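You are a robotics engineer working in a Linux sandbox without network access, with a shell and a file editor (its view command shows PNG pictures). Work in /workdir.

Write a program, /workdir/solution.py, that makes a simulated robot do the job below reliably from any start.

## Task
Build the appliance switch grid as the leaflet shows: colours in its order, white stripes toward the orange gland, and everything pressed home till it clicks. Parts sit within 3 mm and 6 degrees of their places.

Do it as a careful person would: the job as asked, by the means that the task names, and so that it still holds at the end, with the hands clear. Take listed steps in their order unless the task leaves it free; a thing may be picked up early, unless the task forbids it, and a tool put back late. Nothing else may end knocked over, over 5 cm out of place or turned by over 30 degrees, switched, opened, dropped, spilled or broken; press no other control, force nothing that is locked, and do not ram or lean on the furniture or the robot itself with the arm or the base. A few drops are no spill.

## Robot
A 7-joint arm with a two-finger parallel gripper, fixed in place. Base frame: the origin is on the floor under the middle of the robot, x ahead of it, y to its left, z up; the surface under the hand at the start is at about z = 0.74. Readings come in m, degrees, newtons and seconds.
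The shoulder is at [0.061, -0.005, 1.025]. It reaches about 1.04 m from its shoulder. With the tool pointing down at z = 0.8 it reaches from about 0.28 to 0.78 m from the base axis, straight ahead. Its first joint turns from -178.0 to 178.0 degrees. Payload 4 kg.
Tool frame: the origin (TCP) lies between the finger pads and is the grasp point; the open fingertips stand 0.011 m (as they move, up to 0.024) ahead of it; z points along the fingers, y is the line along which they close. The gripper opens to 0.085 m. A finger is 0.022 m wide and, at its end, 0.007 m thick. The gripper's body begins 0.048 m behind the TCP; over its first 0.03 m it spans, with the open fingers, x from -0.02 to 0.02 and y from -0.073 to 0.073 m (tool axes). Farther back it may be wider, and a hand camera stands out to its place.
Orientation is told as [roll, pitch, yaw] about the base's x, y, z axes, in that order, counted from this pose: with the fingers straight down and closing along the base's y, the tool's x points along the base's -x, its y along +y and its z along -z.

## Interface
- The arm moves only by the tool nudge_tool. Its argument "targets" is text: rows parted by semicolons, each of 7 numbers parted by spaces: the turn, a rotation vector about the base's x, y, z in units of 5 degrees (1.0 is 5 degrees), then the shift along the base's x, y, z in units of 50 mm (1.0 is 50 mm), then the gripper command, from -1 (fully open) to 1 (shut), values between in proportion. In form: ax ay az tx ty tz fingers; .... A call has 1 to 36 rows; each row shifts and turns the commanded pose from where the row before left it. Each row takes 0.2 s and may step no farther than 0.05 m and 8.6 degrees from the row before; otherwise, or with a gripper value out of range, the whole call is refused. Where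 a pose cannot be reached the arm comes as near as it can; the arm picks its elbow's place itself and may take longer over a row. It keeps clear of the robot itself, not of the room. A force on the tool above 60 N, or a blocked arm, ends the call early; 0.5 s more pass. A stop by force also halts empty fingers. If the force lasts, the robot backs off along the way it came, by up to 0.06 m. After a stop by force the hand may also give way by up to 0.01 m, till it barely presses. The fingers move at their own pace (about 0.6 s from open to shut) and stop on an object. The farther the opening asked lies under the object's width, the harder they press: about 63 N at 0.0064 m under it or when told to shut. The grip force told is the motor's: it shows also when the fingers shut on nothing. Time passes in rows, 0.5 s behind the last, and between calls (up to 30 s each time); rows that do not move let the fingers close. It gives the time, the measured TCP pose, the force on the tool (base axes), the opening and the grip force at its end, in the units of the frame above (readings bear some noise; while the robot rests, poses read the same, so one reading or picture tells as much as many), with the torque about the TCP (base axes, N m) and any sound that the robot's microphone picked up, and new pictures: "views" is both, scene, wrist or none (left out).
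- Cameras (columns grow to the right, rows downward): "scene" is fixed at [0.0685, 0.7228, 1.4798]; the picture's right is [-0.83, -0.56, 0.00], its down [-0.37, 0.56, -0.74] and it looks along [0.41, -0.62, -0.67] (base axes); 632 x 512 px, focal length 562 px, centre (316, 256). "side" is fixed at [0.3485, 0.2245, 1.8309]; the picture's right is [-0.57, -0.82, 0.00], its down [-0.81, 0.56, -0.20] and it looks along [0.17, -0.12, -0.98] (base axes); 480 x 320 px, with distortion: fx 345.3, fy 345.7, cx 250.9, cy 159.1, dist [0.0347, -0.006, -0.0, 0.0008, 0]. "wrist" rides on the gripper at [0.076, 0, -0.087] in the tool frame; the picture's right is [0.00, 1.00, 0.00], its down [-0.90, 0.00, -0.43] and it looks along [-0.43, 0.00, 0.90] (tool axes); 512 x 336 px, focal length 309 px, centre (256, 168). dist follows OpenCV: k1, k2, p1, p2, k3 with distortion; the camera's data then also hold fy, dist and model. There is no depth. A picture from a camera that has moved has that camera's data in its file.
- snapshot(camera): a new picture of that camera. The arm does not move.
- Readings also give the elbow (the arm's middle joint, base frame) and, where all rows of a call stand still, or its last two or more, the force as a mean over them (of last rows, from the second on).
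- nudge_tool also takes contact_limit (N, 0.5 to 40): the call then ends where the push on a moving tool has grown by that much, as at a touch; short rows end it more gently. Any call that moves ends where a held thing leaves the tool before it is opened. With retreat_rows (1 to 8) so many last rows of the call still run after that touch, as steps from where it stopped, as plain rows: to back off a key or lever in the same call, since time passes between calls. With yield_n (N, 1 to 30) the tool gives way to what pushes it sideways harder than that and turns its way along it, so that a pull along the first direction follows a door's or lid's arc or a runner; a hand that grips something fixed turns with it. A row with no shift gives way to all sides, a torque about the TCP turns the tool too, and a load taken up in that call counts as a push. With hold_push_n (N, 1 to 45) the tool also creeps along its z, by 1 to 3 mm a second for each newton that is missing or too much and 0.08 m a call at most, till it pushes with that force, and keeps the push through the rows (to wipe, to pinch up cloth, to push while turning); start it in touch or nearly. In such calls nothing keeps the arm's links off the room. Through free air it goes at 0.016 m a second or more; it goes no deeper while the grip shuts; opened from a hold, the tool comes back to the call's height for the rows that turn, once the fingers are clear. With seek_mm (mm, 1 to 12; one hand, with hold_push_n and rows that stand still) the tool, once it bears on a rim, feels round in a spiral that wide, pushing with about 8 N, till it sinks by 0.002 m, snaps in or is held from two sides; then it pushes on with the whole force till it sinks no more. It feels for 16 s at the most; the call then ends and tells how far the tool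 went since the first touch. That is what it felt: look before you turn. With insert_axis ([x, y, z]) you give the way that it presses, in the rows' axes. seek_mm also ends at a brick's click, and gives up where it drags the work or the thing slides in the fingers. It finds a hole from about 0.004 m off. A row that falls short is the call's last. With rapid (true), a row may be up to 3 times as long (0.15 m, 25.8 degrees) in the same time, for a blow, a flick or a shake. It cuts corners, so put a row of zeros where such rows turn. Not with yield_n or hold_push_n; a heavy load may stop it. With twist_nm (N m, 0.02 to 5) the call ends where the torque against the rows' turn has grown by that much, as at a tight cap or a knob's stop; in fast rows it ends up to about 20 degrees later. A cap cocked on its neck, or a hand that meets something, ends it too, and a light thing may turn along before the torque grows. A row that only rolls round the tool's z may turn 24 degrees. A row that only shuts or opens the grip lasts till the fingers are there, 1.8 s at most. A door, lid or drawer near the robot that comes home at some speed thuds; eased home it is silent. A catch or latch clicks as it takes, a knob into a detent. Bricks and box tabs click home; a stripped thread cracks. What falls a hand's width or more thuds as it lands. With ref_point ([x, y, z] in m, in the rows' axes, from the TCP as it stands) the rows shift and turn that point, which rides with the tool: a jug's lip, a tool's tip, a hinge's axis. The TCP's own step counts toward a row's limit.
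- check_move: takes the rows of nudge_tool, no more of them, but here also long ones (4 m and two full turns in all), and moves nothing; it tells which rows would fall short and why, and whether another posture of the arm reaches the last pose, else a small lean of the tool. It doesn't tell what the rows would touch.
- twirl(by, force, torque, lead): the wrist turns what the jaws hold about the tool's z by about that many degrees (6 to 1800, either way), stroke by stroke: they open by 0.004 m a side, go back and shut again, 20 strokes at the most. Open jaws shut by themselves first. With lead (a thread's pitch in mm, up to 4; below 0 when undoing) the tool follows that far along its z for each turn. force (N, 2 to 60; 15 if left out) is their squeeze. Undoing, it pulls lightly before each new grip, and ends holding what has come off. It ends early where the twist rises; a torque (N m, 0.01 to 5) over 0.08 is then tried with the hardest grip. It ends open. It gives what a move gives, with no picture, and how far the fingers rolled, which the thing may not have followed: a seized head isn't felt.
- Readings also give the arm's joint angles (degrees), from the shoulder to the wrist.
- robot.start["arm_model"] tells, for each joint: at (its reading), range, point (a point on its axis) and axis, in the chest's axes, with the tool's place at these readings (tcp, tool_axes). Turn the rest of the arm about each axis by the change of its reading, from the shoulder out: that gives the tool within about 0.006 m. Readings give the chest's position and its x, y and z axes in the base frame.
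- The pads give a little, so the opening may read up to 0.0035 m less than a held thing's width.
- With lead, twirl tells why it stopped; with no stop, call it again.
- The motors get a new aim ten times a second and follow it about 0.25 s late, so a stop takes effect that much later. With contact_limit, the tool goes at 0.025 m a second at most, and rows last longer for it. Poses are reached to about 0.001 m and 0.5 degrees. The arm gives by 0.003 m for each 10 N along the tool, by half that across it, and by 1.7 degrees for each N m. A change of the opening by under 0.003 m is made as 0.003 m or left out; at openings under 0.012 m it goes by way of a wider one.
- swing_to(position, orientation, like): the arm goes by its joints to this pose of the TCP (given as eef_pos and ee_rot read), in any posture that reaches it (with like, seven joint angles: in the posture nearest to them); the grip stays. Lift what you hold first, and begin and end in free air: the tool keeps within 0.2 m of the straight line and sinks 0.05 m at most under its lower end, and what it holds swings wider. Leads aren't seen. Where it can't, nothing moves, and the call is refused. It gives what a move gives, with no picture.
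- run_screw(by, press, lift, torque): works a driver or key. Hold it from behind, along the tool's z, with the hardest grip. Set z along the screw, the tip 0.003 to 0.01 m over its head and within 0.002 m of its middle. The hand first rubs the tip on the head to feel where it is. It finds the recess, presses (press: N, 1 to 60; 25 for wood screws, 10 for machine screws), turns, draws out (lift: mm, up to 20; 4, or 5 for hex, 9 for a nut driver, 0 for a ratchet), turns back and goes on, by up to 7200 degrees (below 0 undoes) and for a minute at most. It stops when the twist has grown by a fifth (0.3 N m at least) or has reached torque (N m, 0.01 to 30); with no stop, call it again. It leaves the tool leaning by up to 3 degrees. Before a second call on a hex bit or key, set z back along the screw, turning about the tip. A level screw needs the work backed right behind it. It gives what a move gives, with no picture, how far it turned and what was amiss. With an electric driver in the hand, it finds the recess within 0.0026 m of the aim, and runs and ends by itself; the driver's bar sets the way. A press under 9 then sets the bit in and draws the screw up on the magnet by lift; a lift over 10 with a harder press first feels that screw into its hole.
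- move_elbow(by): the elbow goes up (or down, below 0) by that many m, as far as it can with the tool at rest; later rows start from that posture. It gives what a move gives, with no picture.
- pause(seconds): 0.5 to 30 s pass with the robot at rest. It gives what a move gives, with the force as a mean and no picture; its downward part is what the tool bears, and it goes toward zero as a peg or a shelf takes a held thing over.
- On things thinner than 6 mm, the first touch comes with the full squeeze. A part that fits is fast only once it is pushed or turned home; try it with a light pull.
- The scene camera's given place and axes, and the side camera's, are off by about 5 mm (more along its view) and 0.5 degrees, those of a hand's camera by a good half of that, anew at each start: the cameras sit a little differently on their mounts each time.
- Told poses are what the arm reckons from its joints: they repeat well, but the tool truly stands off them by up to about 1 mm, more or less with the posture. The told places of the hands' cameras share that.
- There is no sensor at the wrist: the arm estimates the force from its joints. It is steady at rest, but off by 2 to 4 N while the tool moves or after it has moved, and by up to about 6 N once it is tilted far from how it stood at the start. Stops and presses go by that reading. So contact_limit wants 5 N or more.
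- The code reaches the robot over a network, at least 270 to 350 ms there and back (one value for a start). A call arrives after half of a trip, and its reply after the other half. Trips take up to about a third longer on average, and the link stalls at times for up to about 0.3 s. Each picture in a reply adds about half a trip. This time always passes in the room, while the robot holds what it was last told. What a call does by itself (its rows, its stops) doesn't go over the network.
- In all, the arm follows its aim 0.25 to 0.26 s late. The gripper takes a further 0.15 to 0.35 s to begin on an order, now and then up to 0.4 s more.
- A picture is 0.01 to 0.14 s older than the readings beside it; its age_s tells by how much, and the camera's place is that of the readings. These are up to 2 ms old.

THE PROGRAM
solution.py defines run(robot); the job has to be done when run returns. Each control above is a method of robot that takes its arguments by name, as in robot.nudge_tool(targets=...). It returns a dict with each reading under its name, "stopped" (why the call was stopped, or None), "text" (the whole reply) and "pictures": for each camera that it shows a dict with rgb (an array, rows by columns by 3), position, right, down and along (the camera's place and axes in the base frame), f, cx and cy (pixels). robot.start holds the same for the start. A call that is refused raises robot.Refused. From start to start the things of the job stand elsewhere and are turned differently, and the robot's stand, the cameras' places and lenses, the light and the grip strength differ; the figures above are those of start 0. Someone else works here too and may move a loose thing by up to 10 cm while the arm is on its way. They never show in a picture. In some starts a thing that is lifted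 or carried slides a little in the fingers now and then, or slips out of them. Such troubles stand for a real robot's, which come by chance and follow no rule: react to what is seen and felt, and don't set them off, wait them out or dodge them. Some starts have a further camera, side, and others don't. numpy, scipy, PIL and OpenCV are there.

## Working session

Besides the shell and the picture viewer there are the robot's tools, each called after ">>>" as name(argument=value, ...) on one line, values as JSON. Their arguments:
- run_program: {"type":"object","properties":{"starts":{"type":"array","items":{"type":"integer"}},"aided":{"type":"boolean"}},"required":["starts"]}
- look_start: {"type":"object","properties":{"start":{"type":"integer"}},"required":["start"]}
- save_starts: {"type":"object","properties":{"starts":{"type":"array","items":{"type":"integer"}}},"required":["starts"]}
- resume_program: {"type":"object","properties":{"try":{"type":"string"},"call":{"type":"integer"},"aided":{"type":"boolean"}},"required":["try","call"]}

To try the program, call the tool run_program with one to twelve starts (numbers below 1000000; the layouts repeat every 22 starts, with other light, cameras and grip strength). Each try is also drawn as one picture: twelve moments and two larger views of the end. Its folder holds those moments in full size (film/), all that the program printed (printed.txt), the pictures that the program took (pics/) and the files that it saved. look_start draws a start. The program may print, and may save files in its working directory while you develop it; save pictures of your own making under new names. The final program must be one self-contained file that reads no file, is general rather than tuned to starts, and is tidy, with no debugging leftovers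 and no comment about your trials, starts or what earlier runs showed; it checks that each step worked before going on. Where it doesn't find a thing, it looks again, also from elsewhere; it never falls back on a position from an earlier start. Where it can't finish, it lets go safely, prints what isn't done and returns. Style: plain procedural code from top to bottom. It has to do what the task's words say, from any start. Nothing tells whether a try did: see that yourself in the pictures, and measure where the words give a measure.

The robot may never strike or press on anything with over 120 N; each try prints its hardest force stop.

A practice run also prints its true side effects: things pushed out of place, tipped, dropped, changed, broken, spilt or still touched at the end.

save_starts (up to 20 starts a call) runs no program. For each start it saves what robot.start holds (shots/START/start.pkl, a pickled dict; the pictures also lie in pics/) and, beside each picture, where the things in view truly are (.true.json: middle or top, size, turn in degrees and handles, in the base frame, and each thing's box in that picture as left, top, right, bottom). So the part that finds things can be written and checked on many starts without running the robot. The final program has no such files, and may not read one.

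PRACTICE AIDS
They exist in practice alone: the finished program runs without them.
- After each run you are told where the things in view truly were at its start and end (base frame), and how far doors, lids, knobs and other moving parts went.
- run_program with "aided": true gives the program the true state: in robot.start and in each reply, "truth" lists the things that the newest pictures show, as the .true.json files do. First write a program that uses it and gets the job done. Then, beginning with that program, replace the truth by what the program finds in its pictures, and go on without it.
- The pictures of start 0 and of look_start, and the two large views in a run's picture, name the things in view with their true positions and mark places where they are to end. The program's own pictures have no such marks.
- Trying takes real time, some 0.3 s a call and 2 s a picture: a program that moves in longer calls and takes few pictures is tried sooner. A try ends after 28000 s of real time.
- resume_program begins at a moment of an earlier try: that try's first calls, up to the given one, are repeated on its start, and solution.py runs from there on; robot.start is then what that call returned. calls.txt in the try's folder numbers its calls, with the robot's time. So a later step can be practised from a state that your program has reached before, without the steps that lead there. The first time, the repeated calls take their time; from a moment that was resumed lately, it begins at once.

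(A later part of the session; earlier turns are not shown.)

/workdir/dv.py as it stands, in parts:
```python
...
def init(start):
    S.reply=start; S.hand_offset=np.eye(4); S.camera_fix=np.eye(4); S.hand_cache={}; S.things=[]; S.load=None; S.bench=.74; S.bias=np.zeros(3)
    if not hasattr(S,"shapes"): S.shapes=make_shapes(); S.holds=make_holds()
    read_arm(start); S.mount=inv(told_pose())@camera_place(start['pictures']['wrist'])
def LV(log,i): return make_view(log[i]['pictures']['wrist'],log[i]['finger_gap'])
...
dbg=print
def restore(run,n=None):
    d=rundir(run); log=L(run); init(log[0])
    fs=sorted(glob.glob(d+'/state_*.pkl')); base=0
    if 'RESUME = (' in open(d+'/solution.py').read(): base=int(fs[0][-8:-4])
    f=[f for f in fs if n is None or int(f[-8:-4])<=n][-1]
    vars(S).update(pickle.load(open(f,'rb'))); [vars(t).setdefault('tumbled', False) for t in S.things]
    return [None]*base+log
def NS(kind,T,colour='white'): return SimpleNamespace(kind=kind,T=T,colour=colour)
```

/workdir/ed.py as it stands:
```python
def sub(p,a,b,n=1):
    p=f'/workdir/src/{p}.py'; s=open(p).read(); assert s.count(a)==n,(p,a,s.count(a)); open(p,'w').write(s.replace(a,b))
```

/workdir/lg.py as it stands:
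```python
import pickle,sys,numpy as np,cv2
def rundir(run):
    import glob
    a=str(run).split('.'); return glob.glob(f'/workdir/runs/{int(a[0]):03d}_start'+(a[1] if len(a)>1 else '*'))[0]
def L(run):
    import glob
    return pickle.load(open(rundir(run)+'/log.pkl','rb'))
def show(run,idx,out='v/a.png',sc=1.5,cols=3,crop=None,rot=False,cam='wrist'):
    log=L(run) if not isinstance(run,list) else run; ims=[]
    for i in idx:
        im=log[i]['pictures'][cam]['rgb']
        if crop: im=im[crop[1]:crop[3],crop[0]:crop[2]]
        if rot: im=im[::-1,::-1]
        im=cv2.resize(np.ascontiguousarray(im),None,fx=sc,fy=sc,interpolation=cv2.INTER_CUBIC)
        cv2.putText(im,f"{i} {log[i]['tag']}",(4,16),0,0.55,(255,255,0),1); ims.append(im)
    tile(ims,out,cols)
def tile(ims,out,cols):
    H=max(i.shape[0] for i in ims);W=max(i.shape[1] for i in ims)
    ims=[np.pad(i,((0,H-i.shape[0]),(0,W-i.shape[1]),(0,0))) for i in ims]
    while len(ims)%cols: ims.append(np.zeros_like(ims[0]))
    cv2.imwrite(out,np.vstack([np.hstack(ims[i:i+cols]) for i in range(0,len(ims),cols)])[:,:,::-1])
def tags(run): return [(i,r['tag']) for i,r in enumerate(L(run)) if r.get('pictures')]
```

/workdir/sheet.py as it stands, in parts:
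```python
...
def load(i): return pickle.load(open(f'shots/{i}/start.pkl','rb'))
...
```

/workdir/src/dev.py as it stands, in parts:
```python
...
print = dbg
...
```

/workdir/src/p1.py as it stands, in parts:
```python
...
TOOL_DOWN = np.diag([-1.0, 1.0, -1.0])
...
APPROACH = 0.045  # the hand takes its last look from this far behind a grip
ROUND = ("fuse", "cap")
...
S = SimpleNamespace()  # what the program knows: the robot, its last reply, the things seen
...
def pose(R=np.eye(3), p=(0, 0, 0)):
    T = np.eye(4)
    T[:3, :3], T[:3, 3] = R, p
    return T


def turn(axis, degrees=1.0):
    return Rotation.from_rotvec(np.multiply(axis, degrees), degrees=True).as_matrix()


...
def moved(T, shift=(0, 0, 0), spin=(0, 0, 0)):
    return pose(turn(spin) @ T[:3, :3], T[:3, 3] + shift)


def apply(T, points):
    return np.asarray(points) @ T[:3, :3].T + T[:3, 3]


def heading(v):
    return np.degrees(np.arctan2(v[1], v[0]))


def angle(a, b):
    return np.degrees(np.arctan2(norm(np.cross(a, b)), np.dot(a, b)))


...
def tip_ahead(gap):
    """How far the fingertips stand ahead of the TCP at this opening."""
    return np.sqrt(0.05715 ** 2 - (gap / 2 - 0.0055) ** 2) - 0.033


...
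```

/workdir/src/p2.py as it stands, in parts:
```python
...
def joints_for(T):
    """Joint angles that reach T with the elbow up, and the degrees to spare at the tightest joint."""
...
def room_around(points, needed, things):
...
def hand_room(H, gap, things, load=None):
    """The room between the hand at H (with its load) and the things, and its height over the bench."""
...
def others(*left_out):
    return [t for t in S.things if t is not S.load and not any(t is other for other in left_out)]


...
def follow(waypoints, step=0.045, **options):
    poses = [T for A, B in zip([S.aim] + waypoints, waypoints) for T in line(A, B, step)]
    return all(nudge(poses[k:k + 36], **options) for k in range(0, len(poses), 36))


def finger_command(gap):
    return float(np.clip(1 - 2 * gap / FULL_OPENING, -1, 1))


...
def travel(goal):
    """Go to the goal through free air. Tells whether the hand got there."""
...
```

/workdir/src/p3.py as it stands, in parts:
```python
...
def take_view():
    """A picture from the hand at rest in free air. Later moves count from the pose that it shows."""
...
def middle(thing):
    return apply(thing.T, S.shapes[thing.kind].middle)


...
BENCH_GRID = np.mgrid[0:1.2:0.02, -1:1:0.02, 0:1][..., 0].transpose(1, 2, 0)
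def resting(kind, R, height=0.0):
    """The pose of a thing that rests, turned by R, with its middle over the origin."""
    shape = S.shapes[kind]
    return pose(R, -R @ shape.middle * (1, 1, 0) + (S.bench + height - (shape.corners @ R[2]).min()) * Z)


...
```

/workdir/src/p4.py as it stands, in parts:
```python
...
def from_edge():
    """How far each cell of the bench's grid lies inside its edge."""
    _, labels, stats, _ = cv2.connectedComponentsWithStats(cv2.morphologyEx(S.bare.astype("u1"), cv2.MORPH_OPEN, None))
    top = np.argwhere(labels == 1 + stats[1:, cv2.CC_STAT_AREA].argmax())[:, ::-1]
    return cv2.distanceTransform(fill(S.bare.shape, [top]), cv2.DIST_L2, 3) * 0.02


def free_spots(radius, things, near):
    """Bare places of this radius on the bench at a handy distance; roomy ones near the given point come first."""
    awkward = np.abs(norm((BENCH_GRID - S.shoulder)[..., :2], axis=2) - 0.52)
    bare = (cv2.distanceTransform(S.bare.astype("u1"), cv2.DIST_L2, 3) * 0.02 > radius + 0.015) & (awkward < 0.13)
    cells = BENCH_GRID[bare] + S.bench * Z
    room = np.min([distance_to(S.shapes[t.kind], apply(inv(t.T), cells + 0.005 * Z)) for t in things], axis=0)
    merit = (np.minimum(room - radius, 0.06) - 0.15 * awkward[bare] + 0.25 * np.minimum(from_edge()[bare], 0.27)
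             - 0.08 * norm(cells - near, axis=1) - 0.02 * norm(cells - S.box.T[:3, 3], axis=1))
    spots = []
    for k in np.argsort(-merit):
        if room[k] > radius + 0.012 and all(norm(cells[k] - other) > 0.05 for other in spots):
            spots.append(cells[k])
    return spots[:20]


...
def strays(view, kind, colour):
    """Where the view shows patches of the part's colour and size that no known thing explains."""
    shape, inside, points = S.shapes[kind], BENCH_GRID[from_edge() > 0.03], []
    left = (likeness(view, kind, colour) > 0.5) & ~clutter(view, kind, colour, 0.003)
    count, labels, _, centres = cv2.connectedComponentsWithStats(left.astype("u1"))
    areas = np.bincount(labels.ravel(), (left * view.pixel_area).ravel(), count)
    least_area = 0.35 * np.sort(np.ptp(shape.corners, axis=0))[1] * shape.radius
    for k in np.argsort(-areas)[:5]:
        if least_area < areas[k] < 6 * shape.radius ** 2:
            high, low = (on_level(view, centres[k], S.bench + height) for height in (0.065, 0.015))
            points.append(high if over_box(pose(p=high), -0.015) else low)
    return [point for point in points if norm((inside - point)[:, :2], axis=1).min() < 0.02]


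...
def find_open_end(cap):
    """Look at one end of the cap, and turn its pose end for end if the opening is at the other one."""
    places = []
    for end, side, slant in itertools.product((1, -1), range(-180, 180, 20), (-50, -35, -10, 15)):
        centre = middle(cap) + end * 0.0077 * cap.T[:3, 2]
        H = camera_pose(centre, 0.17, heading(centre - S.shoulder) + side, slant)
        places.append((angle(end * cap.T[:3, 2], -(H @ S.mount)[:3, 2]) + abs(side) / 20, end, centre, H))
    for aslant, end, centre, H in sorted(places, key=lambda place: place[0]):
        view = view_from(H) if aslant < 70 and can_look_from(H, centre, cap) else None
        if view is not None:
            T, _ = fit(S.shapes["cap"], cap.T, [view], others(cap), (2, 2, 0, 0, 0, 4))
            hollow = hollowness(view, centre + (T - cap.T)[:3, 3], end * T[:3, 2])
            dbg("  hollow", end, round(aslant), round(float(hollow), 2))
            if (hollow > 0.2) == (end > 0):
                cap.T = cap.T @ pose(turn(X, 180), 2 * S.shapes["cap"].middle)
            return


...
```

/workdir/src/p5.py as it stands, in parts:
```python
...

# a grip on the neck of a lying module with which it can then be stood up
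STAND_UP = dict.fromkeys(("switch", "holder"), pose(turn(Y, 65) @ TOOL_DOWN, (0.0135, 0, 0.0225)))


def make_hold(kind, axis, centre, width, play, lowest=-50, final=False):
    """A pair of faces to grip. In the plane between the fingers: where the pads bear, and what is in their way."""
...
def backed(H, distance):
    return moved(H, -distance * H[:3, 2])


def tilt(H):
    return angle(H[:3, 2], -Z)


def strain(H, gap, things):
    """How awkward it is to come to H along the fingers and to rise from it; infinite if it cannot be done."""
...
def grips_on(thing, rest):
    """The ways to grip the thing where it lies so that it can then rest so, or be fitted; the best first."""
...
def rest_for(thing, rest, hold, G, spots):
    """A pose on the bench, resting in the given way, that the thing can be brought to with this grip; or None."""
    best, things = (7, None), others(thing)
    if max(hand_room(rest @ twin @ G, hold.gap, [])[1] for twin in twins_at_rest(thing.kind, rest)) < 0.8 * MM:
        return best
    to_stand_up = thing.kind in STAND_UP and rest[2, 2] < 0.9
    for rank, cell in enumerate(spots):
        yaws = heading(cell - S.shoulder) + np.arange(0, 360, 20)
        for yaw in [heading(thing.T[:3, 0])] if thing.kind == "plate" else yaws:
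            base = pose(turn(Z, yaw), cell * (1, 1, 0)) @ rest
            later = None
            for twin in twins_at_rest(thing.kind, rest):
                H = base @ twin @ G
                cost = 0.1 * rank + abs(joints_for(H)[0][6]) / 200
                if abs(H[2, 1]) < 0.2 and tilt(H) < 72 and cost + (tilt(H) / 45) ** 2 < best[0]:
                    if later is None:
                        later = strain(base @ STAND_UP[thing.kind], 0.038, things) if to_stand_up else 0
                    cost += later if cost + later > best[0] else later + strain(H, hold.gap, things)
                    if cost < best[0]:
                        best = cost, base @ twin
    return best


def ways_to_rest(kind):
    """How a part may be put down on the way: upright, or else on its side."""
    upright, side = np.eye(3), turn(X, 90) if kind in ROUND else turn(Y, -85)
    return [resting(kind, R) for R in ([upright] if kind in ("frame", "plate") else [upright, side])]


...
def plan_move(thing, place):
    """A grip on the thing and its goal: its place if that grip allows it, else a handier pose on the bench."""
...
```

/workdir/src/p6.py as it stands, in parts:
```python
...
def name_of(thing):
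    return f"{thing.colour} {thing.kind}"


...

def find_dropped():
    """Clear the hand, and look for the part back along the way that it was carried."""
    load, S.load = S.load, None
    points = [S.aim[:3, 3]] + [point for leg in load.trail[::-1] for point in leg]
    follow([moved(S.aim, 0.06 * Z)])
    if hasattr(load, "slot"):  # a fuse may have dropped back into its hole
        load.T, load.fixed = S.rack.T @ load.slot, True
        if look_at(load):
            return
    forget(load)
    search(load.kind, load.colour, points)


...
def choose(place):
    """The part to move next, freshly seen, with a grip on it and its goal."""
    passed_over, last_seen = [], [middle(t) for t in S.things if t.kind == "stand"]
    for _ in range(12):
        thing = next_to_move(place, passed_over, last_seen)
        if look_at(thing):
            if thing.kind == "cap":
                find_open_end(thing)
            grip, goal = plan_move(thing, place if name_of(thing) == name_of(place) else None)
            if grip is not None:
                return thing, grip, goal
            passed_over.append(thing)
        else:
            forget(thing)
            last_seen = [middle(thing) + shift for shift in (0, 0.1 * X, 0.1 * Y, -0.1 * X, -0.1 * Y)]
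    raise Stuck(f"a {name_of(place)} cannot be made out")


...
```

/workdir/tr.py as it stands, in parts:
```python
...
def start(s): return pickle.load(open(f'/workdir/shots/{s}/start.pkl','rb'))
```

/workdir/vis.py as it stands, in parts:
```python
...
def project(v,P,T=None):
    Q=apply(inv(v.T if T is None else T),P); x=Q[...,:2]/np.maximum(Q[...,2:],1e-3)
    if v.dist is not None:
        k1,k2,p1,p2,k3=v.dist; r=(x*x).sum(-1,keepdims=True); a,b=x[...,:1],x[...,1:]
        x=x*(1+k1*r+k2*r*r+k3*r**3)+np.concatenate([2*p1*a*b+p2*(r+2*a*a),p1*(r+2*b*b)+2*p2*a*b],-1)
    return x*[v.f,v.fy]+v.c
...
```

```bash
cd /workdir; python3 ev.py 30
```

```text
== 030_start11 [0 ] inject [(16, 'travel', 0.51), (17, 'travel', 0.38), (18, 'travel', 0.28)] | [54 fr] last look 0.1 0.2 | [70 fr] touch at 5.7 [0.0 0.3] | [71 fr] touch at 5.6 [0.1 0.4] | [153 sw] click@47 | [179 sw] last look 0.8 0.6 | [265 sw] load 0.7 [0.9 -0.1 -0.4] [-0.0 4.0 -0.1] | [339 ho] touch at 21.7 [-0.3 0.2] | [356 ho] white holder SLIP | [412 ho] down at [-0.3 0.1 -2.8] | [458 ho] last look 0.8 0.5 | [463 ho] last look 0.9 0.5 | holder 4 picks | [527 fu] touch at 10.2 [0.2 -0.1] | [528 fu] touch at 10.5 [0.7 0.1] | [575 ca] hollow 1 10 0.0 | [598 ca] hollow 1 10 0.0 | [607 ca] black cap SLIP | [615 ca] hollow 1 11 0.01 | [639 ca] hollow 1 10 0.01 | [648 ca] black cap SLIP | [656 ca] hollow -1 64 1.16 | [656 ca] black cap 0.78 0.27 0.75 tilt 90 merit 1.57 grip 17 35 6.19 0.58 0.11 0.75 90 35 | [673 ca] hollow 1 44 1.59 | [673 ca] black cap 0.58 0.12 0.75 tilt 90 merit 1.68 grip 17 25 2.26 0.58 0.12 0.74 0 65 | [691 ca] hollow 1 10 0.03 | [709 ca] seated 0.8 [-0.2 1.0 2.7] [-0.0 -0.0 0.] | cap 4 picks | [722 ca] black cap SLIP | [732 ca] hollow 1 12 0.02 | [795 pl] switch grid is built. | [796 pl] 40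 picks, real 1599
== 030_start12 [0 ] inject [(15, 'travel', 0.36)] | [132 sw] touch at 21.8 [0.7 -0.6] | [133 sw] touch at 21.3 [0.2 -0.5] | [387 ho] down at [0.3 -0.2 -2.7] | [525 ca] hollow 1 12 0.01 | [534 ca] black cap SLIP | [543 ca] hollow 1 13 0.0 | [567 ca] hollow 1 10 0.03 | [576 ca] load 0.3 [0.1 -0. 0.0] [0. -0.0 -0.] | [578 ca] load 0.3 [-0.0 -0. -0.0] [0. -0.0 -0.] | [580 ca] down at [0.6 -0.1 -3.5] | [587 ca] hollow 1 10 0.02 | [610 ca] hollow 1 10 0.03 | [633 ca] hollow 1 10 0.01 | [650 ca] hollow 1 10 0.0 | [657 ca] black cap SLIP | [665 ca] hollow 1 44 0.02 | [665 ca] black cap 0.6 0.16 0.75 tilt 90 merit 1.54 grip 17 25 2.46 0.54 -0.18 0.74 0 65 | [683 ca] hollow 1 10 0.01 | cap 4 picks | [729 pl] switch grid is built. | [730 pl] 33 picks, real 1452
== 030_start13 [0 ] inject [(14, 'travel', 0.21), (15, 'travel', 0.21), (18, 'travel', 0.35)] | [82 fr] hollow 1 15 0.02 | [98 fr] Stopped: a grey frame cannot be gripped. Not fitted: grey frame, green switch, blue switch, yellow switch, red switch, white holder, white holder, white holder, white holder, brown fuse, brown fuse, black fuse, red fuse, black cap, black cap, black cap, black cap, white plate. | [99 fr] 2 picks, real 217
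== 030_start28 [0 ] inject [(15, 'travel', 0.5), (18, 'travel', 0.44)] | [54 ] fuses [0.35 0.82 0.65 0.16] | [459 ho] last look 0.8 0.5 | [509 fu] touch at 11.4 [0.4 -0.1] | [510 fu] touch at 11.2 [0.5 -0.1] | [515 fu] touch at 11.9 [0.9 0.4] | [582 ca] hollow 1 10 0.01 | [591 ca] black cap SLIP | [599 ca] hollow 1 10 0.0 | [616 ca] hollow 1 10 0.05 | [639 ca] hollow 1 10 0.04 | [663 ca] hollow 1 10 0.02 | [687 ca] hollow 1 10 0.01 | [696 ca] black cap SLIP | [704 ca] hollow 1 10 0.02 | [750 pl] switch grid is built. | [751 pl] 35 picks, real 1561
== 030_start29 [0 ] inject [(15, 'travel', 0.18), (16, 'travel', 0.5), (18, 'travel', 0.15)] | [111 sw] green switch SLIP | [127 sw] tumbled switch [0.39 -0.25 0.76] 1.69 0.75 [-0. 0.63 -0.78] | [127 sw] tumbled switch [0.39 -0.25 0.76] 1.69 0.75 [-0. 0.63 -0.78] | [127 sw] green switch 0.39 -0.25 0.76 tilt 141 merit 1.69 grip 27 59 7.49 0.42 -0.3  0.75 85 55 | [168 sw] green switch SLIP | [181 sw] stripe 0.4 | [188 sw] touch at 21.4 [0.4 -0.2] | switch 5 picks | [238 sw] stripe 0.4 | [383 ho] white holder SLIP | [414 ho] white holder SLIP | holder 4 picks | [567 fu] touch at 13.2 [0.5 0.3] | [614 ca] hollow 1 10 0.01 | [623 ca] black cap SLIP | [631 ca] hollow 1 10 1.95 | [631 ca] black cap 0.57 0.27 0.75 tilt 180 merit 1.44 grip 17 25 2.56 0.48 0.23 0.75 90 65 | [648 ca] hollow -1 45 1.41 | [648 ca] black cap 0.48 0.22 0.75 tilt 90 merit 1.62 grip 17 25 1.34 0.46 0.28 0.74 0 65 | [656 ca] load 0.6 [-3.6 -0.0 1.7] [0. 0.0 0.] | [658 ca] down at [1.0 0.7 -3.4] | [665 ca] hollow 1 10 0.01 | cap 4 picks | [689 ca] hollow 1 10 0.01 | [698 ca] black cap SLIP | [706 ca] hollow 1 10 0.0 | [731 ca] hollow 1 16 0.03 | [749 ca] hollow 1 10 0.02 | [783 ca] tumbled cap [0.61 0.31 0.8] -0.45 0.12 [0.16 0.96 0.22] | [783 ca] tumbled cap [0.64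 0.3 0.75] 0.11 0.85 [0.19 0.2 0.96] | [789 ca] tumbled cap [0.57 0.3 0.74] -0.0 0.85 [-0.02 0.36 0.93] | [789 ca] tumbled cap [0.57 0.31 0.76] 0.06 0.83 [0.17 0.18 0.97] | [797 ca] tumbled cap [0.53 0.4 0.74] 0.81 0.75 [0.02 -0.04 1.] | [797 ca] tumbled cap [0.53 0.4 0.75] 0.81 0.75 [0.06 0.04 1.] | [810 ca] tumbled cap [0.68 0.37 0.75] 0.84 0.55 [0.28 0.64 -0.72] | [810 ca] tumbled cap [0.68 0.36 0.75] 0.89 0.58 [-0.73 0.07 0.68] | [837 ca] tumbled cap [0.68 0.38 0.75] 0.85 0.54 [0.62 0.43 -0.66] | [837 ca] tumbled cap [0.68 0.37 0.75] 0.88 0.55 [-0.31 -0.63 0.71] | [847 ca] tumbled cap [0.53 0.4 0.75] 0.73 0.75 [0.03 -0.04 1.] | [847 ca] tumbled cap [0.53 0.4 0.75] 0.8 0.8 [0.13 0.05 -0.99] | [862 ca] tumbled cap [0.62 0.31 0.78] -0.5 0.17 [-0.73 -0.68 -0.01] | [862 ca] tumbled cap [0.64 0.3 0.74] -0.04 0.8 [-0.44 0.87 -0.21] | [868 ca] tumbled cap [0.57 0.3 0.74] 0.1 0.94 [-0.99 -0.05 0.1] | [868 ca] tumbled cap [0.57 0.3 0.74] 0.2 0.95 [-0.15 0.04 0.99] | [903 ca] tumbled cap [0.68 0.35 0.75] 0.81 0.54 [-0.24 -0.52 -0.82] | [903 ca] tumbled cap [0.68 0.35 0.75] 0.79 0.51 [-0.47 0.53 -0.7] | [913 ca] tumbled cap [0.53 0.4 0.74] 0.68 0.73 [0.02 -0.06 1.] | [913 ca] tumbled cap [0.53 0.4 0.75] 0.63 0.7 [0.55 0.31 -0.77] | [928 ca] tumbled cap [0.64 0.31 0.73] -0.2 0.8 [0.36 -0.69 0.62] | [928 ca] tumbled cap [0.64 0.31 0.75] 0.17 0.95 [-0.2 -0.69 0.7] | [935 ca] tumbled cap [0.57 0.3 0.75] 0.1 0.84 [0.63 0.48 0.61] | [935 ca] tumbled cap [0.57 0.3 0.75] 0.01 0.67 [-0.6 -0.17 -0.78] | [950 ca] tumbled cap [0.68 0.38 0.75] 0.87 0.58 [0.51 0.45 -0.73] | [950 ca] tumbled cap [0.68 0.35 0.75] 0.88 0.51 [0.76 -0.12 0.64] | [978 ca] tumbled cap [0.68 0.35 0.75] 0.8 0.48 [0.58 0.64 0.51] | [978 ca] tumbled cap [0.68 0.35 0.75] 0.83 0.53 [0.83 0.29 -0.47] | [995 ca] tumbled cap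 [0.21 0.18 0.79] 0.14 0.5 [0.38 0.11 -0.92] | [995 ca] tumbled cap [0.2 0.18 0.8] 0.07 0.44 [0.37 -0.88 0.29] | [1008 ca] tumbled cap [0.68 0.39 0.75] 0.8 0.59 [0.6 0.3 0.74] | [1008 ca] tumbled cap [0.68 0.38 0.75] 0.85 0.6 [0.15 0.5 -0.85] | [1026 ca] white plate SLIP | [1034 ca] hollow 1 10 0.02 | [1079 pl] switch grid is built. | [1080 pl] 40 picks, real 2163
== 030_start32 [0 ] inject [(12, 'travel', 0.43), (14, 'travel', 0.27), (16, 'travel', 0.33)] | [56 ] fuses [0.64 1.21 0.69 0.08] | [82 fr] last look 0.1 0.0 | [436 ho] last look 0.8 0.5 | [498 fu] brown fuse SLIP | [502 fu] in rack 0.3 | [504 fu] in rack 0.2 | [512 fu] tumbled fuse [0.63 -0.05 0.74] 1.51 0.81 [-0.49 0.87 0.] | [512 fu] tumbled fuse [0.63 -0.05 0.74] 1.51 0.81 [-0.49 0.87 0.] | [512 fu] brown fuse 0.63 -0.05 0.74 tilt 90 merit 1.51 grip 6 35 4.79 0.58 -0.04 0.74 0 55 | [514 fu] last look 0.8 0.6 | [533 fu] tumbled fuse [0.58 -0.04 0.75] 1.41 0.74 [-0. -0.01 1.] | [533 fu] tumbled fuse [0.58 -0.04 0.75] 1.41 0.74 [-0. -0.01 1.] | [533 fu] brown fuse 0.58 -0.04 0.75 tilt 0 merit 1.41 grip 6 0 0.0 final | [577 fu] red fuse SLIP | [581 fu] in rack 0.4 | [583 fu] in rack 0.3 | [593 fu] tumbled fuse [0.53 0.03 0.75] 0.41 0.39 [0.04 0.2 0.98] | [593 fu] tumbled fuse [0.53 0.03 0.75] 0.4 0.38 [-0.21 0.08 -0.97] | [599 fu] tumbled fuse [0.66 -0.05 0.76] 1.49 0.78 [0.01 -0.02 1.] | [599 fu] tumbled fuse [0.66 -0.05 0.76] 1.49 0.78 [-0.02 0.01 -1.] | [599 fu] red fuse 0.66 -0.05 0.76 tilt 180 merit 1.49 grip 6 0 0.0 final | [618 ca] hollow 1 10 0.05 | [642 ca] hollow 1 10 0.03 | [651 ca] black cap SLIP | [660 ca] hollow -1 65 0.11 | [660 ca] black cap 0.71 0.26 0.75 tilt 90 merit 1.58 grip 17 0 0.01 0.59 0.02 0.75 90 0 | [677 ca] hollow 1 41 0.91 | [677 ca] black cap 0.58 0.02 0.75 tilt 90 merit 1.6 grip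 17 0 0.02 0.59 0.02 0.75 90 0 | [694 ca] hollow 1 41 0.97 | [694 ca] black cap 0.58 0.02 0.75 tilt 90 merit 1.57 grip 17 0 0.02 0.59 0.02 0.75 90 0 | [711 ca] hollow 1 41 1.03 | [711 ca] black cap 0.58 0.02 0.75 tilt 90 merit 1.58 grip 17 25 3.04 0.58 0.02 0.74 0 65 | [730 ca] hollow 1 10 0.08 | cap 6 picks | [752 ca] hollow 1 10 0.02 | [769 ca] hollow 1 10 0.0 | [829 ca] tumbled cap [0.62 0.57 0.76] 0.1 0.75 [-0.07 0.02 -1.] | [829 ca] tumbled cap [0.62 0.58 0.75] 0.55 0.46 [0.26 0.94 -0.2] | [877 ca] hollow 1 10 0.04 | [895 ca] hollow 1 10 0.0 | [941 pl] switch grid is built. | [942 pl] 42 picks, real 1893
```

```bash
cd /workdir; cat > t8.py <<'E'
from dv import *
import json
st=pickle.load(open('/workdir/shots/13/start.pkl','rb')); init(st)
if len(sys.argv)>1: S.holds['frame']+= [make_hold("frame", Y, (x, 0, 5), 54, 12, 1) for x in (-52,52)]
for kind,R in (('frame',np.eye(3)),('switch',turn(Y,-85)),('holder',turn(Y,-85)),('cap',np.eye(3))):
  for r in (0.9,0.94,0.97,1.0):
    row=''
    for yaw in range(0,{'frame':180,'cap':1}.get(kind,360),15):
        t=NS(kind,pose(turn(Z,yaw+25),r*turn(Z,25)@X)@resting(kind,R)); t.tumbled=False; S.things=[t]
        ok=any(len([g for g in grips_on(t,rest) if g.cost<np.inf]) for rest in ways_to_rest(kind))
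        row+='#' if ok else '.'
    print(kind,r,row,flush=True)
  if len(sys.argv)>1: break
E
(time python3 t8.py) 2>&1 | grep -v -e '^$' -e user -e sys; python3 t8.py 1
```

```text
frame 0.9 ############
frame 0.94 ############
frame 0.97 ###.#####.##
frame 1.0 ###.#####.##
switch 0.9 ########################
switch 0.94 ########################
switch 0.97 ###.###########.#####.##
switch 1.0 ###.#####..###..#####.##
holder 0.9 ########################
holder 0.94 ########################
holder 0.97 ###.#####.#####.#####.##
holder 1.0 ###..####..###..####..##
cap 0.9 #
cap 0.94 #
cap 0.97 #
cap 1.0 #
real	0m25.955s
frame 0.9 ############
frame 0.94 ############
frame 0.97 #########.##
frame 1.0 ###.#####.##
```

```bash
cd /workdir; python3 - <<'E'
import json,glob,numpy as np
for s in range(20):
    seen={}
    for f in glob.glob(f'shots/{s}/pics/*.true.json'):
        j=json.load(open(f)); j=j if isinstance(j,list) else j.get('things',j)
        for t in j:
            p=t.get('middle') or t.get('top')
            if p and np.hypot(*p[:2])>0.9 and 'leaflet' not in t['name']: seen[(t['name'],round(p[0],2),round(p[1],2))]=round(float(np.hypot(*p[:2])),3)
    print(s,seen)
E
```

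```text
0 {}
1 {}
2 {}
3 {}
4 {}
5 {}
6 {}
7 {}
8 {}
9 {}
10 {}
11 {}
12 {}
13 {}
14 {}
15 {}
16 {}
17 {}
18 {}
19 {}
```

```bash
cd /workdir; ls shots/13 shots/13/pics; find shots/13 -name '*true*' | head -1 | xargs head -c 500
```

```text
shots/13:
pics
start.pkl

shots/13/pics:
000_scene.json
000_scene.png
000_scene.true.json
000_side.json
000_side.png
000_side.true.json
000_wrist.json
000_wrist.png
000_wrist.true.json
{"time_s": 0.0, "things": [{"name": "brown fuse", "centre": [0.72, -0.133, 0.753], "size": [0.006, 0.006, 0.025], "yaw": -90.0, "tilt": 0, "foot_top_z": [0.74, 0.765], "box": [284, 226, 289, 236]}, {"name": "brown fuse", "centre": [0.72, -0.223, 0.753], "size": [0.006, 0.006, 0.025], "yaw": -90.0, "tilt": 0, "foot_top_z": [0.74, 0.765], "box": [223, 226, 228, 236]}, {"name": "black fuse", "centre": [0.72, -0.088, 0.753], "size": [0.006, 0.006, 0.025], "yaw": -90.0, "tilt": 0, "foot_top_z": [0.74
```

```bash
cd /workdir; python3 - <<'E'
import json,glob,numpy as np
for s in range(20):
    seen={}
    for f in glob.glob(f'shots/{s}/pics/*.true.json'):
        for t in json.load(open(f))['things']:
            p=t.get('centre')
            if p and np.hypot(*p[:2])>0.91 and 'leaflet' not in t['name']: seen[(t['name'],round(p[0],2),round(p[1],2))]=(round(float(np.hypot(*p[:2])),3), round((t['yaw']-np.degrees(np.arctan2(p[1],p[0]-.06)))%90))
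    print(s,'; '.join(f'{k[0]} {v}' for k,v in seen.items()))
E
```

```text
0 
1 fuse cap (0.98, 44)
2 
3 
4 
5 fuse holder (0.919, 29)
6 
7 
8 
9 
10 
11 fuse cap (0.985, 48)
12 
13 grid frame (0.972, 46); fuse holder (0.931, 9); fuse cap (0.922, 74)
14 
15 
16 
17 
18 
19 
```

```bash
cd /workdir; cat > t9.py <<'E'
from dv import *
log=restore('30.32',700); S.bare=S.bare
S.things=[t for t in S.things if not(t.kind=='cap' and not t.fixed and norm(middle(t)[:2]-(0.727,0.279))<0.03)]
base=list(S.things)
for kind in ('cap','fuse'):
  for p in ((0.585,0.02),(0.71,0.26)):
    row=[]
    for yaw in range(0,360,30):
        t=NS(kind,pose(turn(Z,yaw),(*p,0))@resting(kind,turn(X,90)),'black'); t.tumbled=False; t.fixed=False; S.things=base+[t]
        up=ways_to_rest(kind)[0]; gs=grips_on(t,up); g,T=plan_move(t,None)
        row.append(f"{round(heading(t.T[:3,2]))}:{len(gs)}/"+('-' if g is None else f"{tilt(g.H):.0f}>{angle(T[:3,2],Z):.0f}"))
    print(kind,p,' '.join(row),flush=True)
E
time python3 t9.py;  awk '$1>=660 && $1<=716' runs/030_start32/moves.txt | grep -e set_opening | sed -e 's/F \[[^]]*\]//' | cut -c1-160
```

```text
cap (0.585, 0.02) -90:66/25>0 -60:52/25>0 -30:40/25>0 0:16/25>0 30:32/25>0 60:28/0>90 90:20/0>90 120:24/0>90 150:46/25>0 180:0/0>90 -150:48/25>0 -120:66/25>0
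cap (0.71, 0.26) -90:32/25>0 -60:0/0>90 -30:0/5>90 0:0/5>90 30:0/5>90 60:0/5>90 90:0/0>90 120:48/35>0 150:16/20>0 180:12/0>90 -150:12/0>90 -120:8/0>90
fuse (0.585, 0.02) -90:28/25>0 -60:22/25>0 -30:18/25>0 0:6/25>0 30:20/25>0 60:28/25>0 90:28/25>0 120:22/25>0 150:18/25>0 180:6/25>0 -150:20/25>0 -120:28/25>0
fuse (0.71, 0.26) -90:16/25>0 -60:16/35>0 -30:4/0>90 0:5/0>90 30:4/0>90 60:0/0>90 90:16/25>0 120:16/35>0 150:4/0>90 180:5/0>90 -150:4/0>90 -120:0/0>90
665 send<set_opening<pick_up  1453.8 [0.6988, 0.2538, 0.7657] [-0.4, -0.3, -161.2]  g 0.0164 54.1 q [25, 68, 12, 40, -12, 71, 2] 
671 send<set_opening<let_go<put_down  1466.5 [0.5747, 0.0216, 0.7657] [0.0, 0.0, 172.1]  g 0.0288 0.0 q [12, 47, 16, 92, -18, 42, 4] 
674 send<set_opening<view_from<view_of<look_at<choose  1472.2 [0.5635, 0.0192, 0.8286] [0.2, 15.4, -177.6]  g 0.0853 0.1 q [10, 33, 11, 109, -16, 22, 15] 
682 send<set_opening<pick_up  1490.2 [0.5755, 0.0212, 0.7661] [-0.3, 0.0, 172.6]  g 0.0164 53.8 q [11, 47, 15, 92, -17, 42, 4] 
688 send<set_opening<let_go<put_down  1498.6 [0.5753, 0.0208, 0.7658] [0.0, 0.0, 172.1]  g 0.0288 0.0 q [11, 47, 15, 92, -17, 42, 3] 
691 send<set_opening<view_from<view_of<look_at<choose  1504.3 [0.5629, 0.0201, 0.8286] [-0.1, 15.4, -177.5]  g 0.0853 0.0 q [9, 33, 10, 109, -16, 22, 15] 
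699 send<set_opening<pick_up  1522.0 [0.5748, 0.0216, 0.7659] [0.0, 0.1, 172.4]  g 0.0164 53.4 q [11, 47, 15, 92, -16, 42, 3] 
705 send<set_opening<let_go<put_down  1530.4 [0.574, 0.0217, 0.766] [-0.3, -0.1, 172.1]  g 0.0292 0.0 q [10, 47, 14, 92, -16, 42, 3] 
708 send<set_opening<view_from<view_of<look_at<choose  1535.9 [0.5634, 0.0194, 0.8291] [-0.1, 15.3, -178.1]  g 0.0853 0.1 q [9, 33, 9, 109, -14, 22, 13] 
real	1m5.929s
user	1m6.390s
sys	0m0.622s
```

```bash
cd /workdir; python3 - <<'E'
from ed import sub
sub('p5','''# a grip on the neck of a lying module with which it can then be stood up
STAND_UP = dict.fromkeys(("switch", "holder"), pose(turn(Y, 65) @ TOOL_DOWN, (0.0135, 0, 0.0225)))
''','''def stand_up_grip(kind):
    """About the grip, in a lying part's frame, with which it can be stood up."""
    return pose(turn(Y, 65) @ TOOL_DOWN, (0.026, 0, 0.026) if kind in ROUND else (0.0135, 0, 0.0225))
''')
sub('p5','''    to_stand_up = thing.kind in STAND_UP and rest[2, 2] < 0.9
''','')
sub('p5','later = strain(base @ STAND_UP[thing.kind], 0.038, things) if to_stand_up else 0','later = strain(base @ stand_up_grip(thing.kind), 0.038, things) if rest[2, 2] < 0.9 else 0')
sub('p5','upright, side = np.eye(3), turn(X, 90) if kind in ROUND else turn(Y, -85)','upright, side = np.eye(3), turn(Y, -90 if kind in ROUND else -85)')
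open('src/p5.py','a').write('''

def plan_slide(thing):
    """A pose of the shut fingers beside the thing, and a shift that slides it to a handier place; or None."""
    points, centre, things = apply(thing.T, S.shapes[thing.kind].points), middle(thing), others(thing)
    if points[:, 2].min() > S.bench + 0.003:
        return None

    def handiness(shift):
        room = room_around(points + shift + 0.003 * Z, 0, things)
        return min(room, 0.04) - 0.5 * max(abs(norm((centre + shift - S.shoulder)[:2]) - 0.55), 0.15)

    best = 0, None
    for yaw, lean in itertools.product(range(0, 360, 20), (0, 25, 45, 57)):
        shift = 0.075 * turn(Z, yaw) @ X
        gain = handiness(shift) - handiness(0)
        room = min(room_around(points + share * shift + 0.003 * Z, 0, things) for share in (0.25, 0.5, 0.75, 1))
        if gain < best[0] or room < 0.003 or not well_on_bench(centre + shift):
            continue
        R = turn(Z, heading(centre - S.shoulder) + 180) @ turn(Y, lean) @ TOOL_DOWN
        H = backed(pose(R, centre), tip_ahead(0))
        H = moved(H, (max(points[:, 2].max() - S.bench - 0.008, 0.003) - hand_room(H, 0, [])[1]) * Z)
        while hand_room(H, 0, [thing])[0] < 0.004:
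            H = moved(H, -0.03 * shift)
        gain -= 0.002 * (strain(H, 0, others()) + max(strain(moved(H, share * shift), 0, things) for share in (0.5, 1)))
        if gain > best[0]:
            best = gain, (H, shift)
    return best[1]
''')
sub('p4','''def free_spots(''','''def well_on_bench(point):
    return norm((BENCH_GRID[from_edge() > 0.03] - point)[:, :2], axis=1).min() < 0.02


def free_spots(''')
sub('p4','shape, inside, points = S.shapes[kind], BENCH_GRID[from_edge() > 0.03], []','shape, points = S.shapes[kind], []')
sub('p4','return [point for point in points if norm((inside - point)[:, :2], axis=1).min() < 0.02]','return [point for point in points if well_on_bench(point)]')
sub('p4','(hollow > 0.2)','(hollow > 0.4)')
sub('p6','''def find_dropped():''','''def slide(thing):
    """Push a part that cannot be gripped where it lies along the bench. Tells whether it was pushed."""
    H, shift = plan_slide(thing) or (None, None)
    S.fingers = finger_command(0)
    if H is None or not travel(backed(H, APPROACH)):
        return False
    dbg("  slide", name_of(thing), middle(thing), shift, round(tilt(H)))
    take_view()
    pushed = follow([H], 0.004, contact_limit=8)
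    if pushed:
        follow([moved(H, shift)], 0.004, contact_limit=10)
        thing.T, thing.tumbled = moved(thing.T, (S.aim - H)[:3, 3]), False
    follow([backed(moved(S.aim, -0.05 * shift), APPROACH)])
    return pushed


def find_dropped():''')
sub('p6','''            passed_over.append(thing)
        else:''','''            if name_of(thing) != name_of(place) or not slide(thing):
                passed_over.append(thing)
        else:''')
E
cat > t10.py <<'E'
from dv import *
log=restore('30.13',80)
for t in S.things: print(t.kind,middle(t),end='; ')
print()
for t in S.things:
    if not t.fixed and norm(middle(t)[:2])>0.9:
        t0=time.time(); p=plan_slide(t); g=plan_move(t,None)
        print(t.kind,middle(t),p and (p[0][:3,3],tilt(p[0]),p[1],joints_for(p[0])),g[0] is not None,time.time()-t0)
E
python3 t10.py
```

```text
box [0.6188 0.1002 0.7669]; leaflet [0.907  0.0286 0.8726]; foot [0.9263 0.0308 0.742 ]; rack [ 0.7192 -0.1547  0.7443]; stand [0.6037 0.4718 0.7514]; switch [ 0.6606 -0.0542  0.7515]; switch [ 0.557  -0.1316  0.7515]; holder [ 0.4616 -0.2373  0.7514]; switch [ 0.7099 -0.2731  0.7515]; holder [0.7474 0.0644 0.7514]; cap [0.4372 0.3154 0.7469]; cap [0.6436 0.2846 0.7469]; cap [0.7498 0.2002 0.7469]; plate [0.6036 0.472  0.772 ]; frame [0.8476 0.4724 0.7442]; cap [0.776  0.4943 0.7469]; holder [ 0.8955 -0.252   0.7514]; holder [0.4658 0.0058 0.7514]; fuse [ 0.7191 -0.087   0.7518]; fuse [ 0.7191 -0.2223  0.7518]; fuse [ 0.7191 -0.1321  0.7518]; fuse [ 0.7191 -0.1771  0.7518]; frame [0.6488 0.1002 0.7902]; 
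frame [0.8476 0.4724 0.7442] (array([0.8175, 0.5524, 0.7656]), np.float64(45.00000000000001), array([ 0.013 , -0.0739,  0.    ]), (array([ 37.6608,  83.4516,   0.    ,  22.8693,   9.7346,  29.2284, -13.2668]), np.float64(8.869316973284672))) False 0.5083472728729248
cap [0.776  0.4943 0.7469] None True 3.4277548789978027
holder [ 0.8955 -0.252   0.7514] None True 0.6161947250366211
```

```bash
cd /workdir; grep -H fuses runs/02[5-9]*/out.txt runs/030*/out.txt | cut -c6-; python3 - <<'E'
from dv import *
ims=[]
for run in ('30.28','30.32','30.12','30.11'):
    log=restore(run,100); i=[i for i,r in enumerate(log) if r.get('pictures') and 'read_rack' in r['tag']][-1]
    v=LV(log,i); rack=[t for t in S.things if t.kind=='rack'][0]
    P=project(v,np.array([middle(t) for t in S.things if t.kind=='fuse'])); lo=np.maximum(P.min(0)-(25,35),0).astype(int); hi=(P.max(0)+(25,25)).astype(int)
    ims.append(cv2.resize(v.rgb[lo[1]:hi[1],lo[0]:hi[0]].astype('u1'),None,fx=3,fy=3,interpolation=cv2.INTER_CUBIC))
log=restore('30.12',570)
for i in (576,578):
    ims.append(cv2.resize(log[i]['pictures']['wrist']['rgb'][150:336,120:400],None,fx=2.5,fy=2.5,interpolation=cv2.INTER_CUBIC))
tile(ims,'v/a.png',2)
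E
```

```text
025_start0/out.txt:[51] fuses [0.53 1.27 0.56 0.2 ] ['brown', 'red', 'brown', 'black']
025_start2/out.txt:[57] fuses [0.69 1.46 0.68 0.14] ['brown', 'red', 'brown', 'black']
025_start3/out.txt:[51] fuses [0.39 1.09 0.43 0.09] ['brown', 'red', 'brown', 'black']
025_start4/out.txt:[52] fuses [0.55 1.24 0.54 0.07] ['brown', 'red', 'brown', 'black']
026_start10/out.txt:[58] fuses [0.62 1.38 0.7  0.09]
026_start5/out.txt:[57] fuses [0.52 1.15 0.59 0.11]
026_start6/out.txt:[61] fuses [0.41 1.25 0.54 0.08]
026_start7/out.txt:[65] fuses [0.52 1.14 0.55 0.1 ]
026_start8/out.txt:[65] fuses [0.46 1.4  0.62 0.1 ]
026_start9/out.txt:[61] fuses [0.49 1.3  0.6  0.09]
029_start0/out.txt:[51] fuses [0.54 1.38 0.57 0.17]
030_start11/out.txt:[50] fuses [0.48 0.95 0.39 0.08]
030_start12/out.txt:[52] fuses [0.44 1.17 0.45 0.04]
030_start13/out.txt:[52] fuses [0.46 1.08 0.53 0.07]
030_start28/out.txt:[54] fuses [0.35 0.82 0.65 0.16]
030_start29/out.txt:[55] fuses [0.53 1.08 0.53 0.06]
030_start32/out.txt:[56] fuses [0.64 1.21 0.69 0.08]
```

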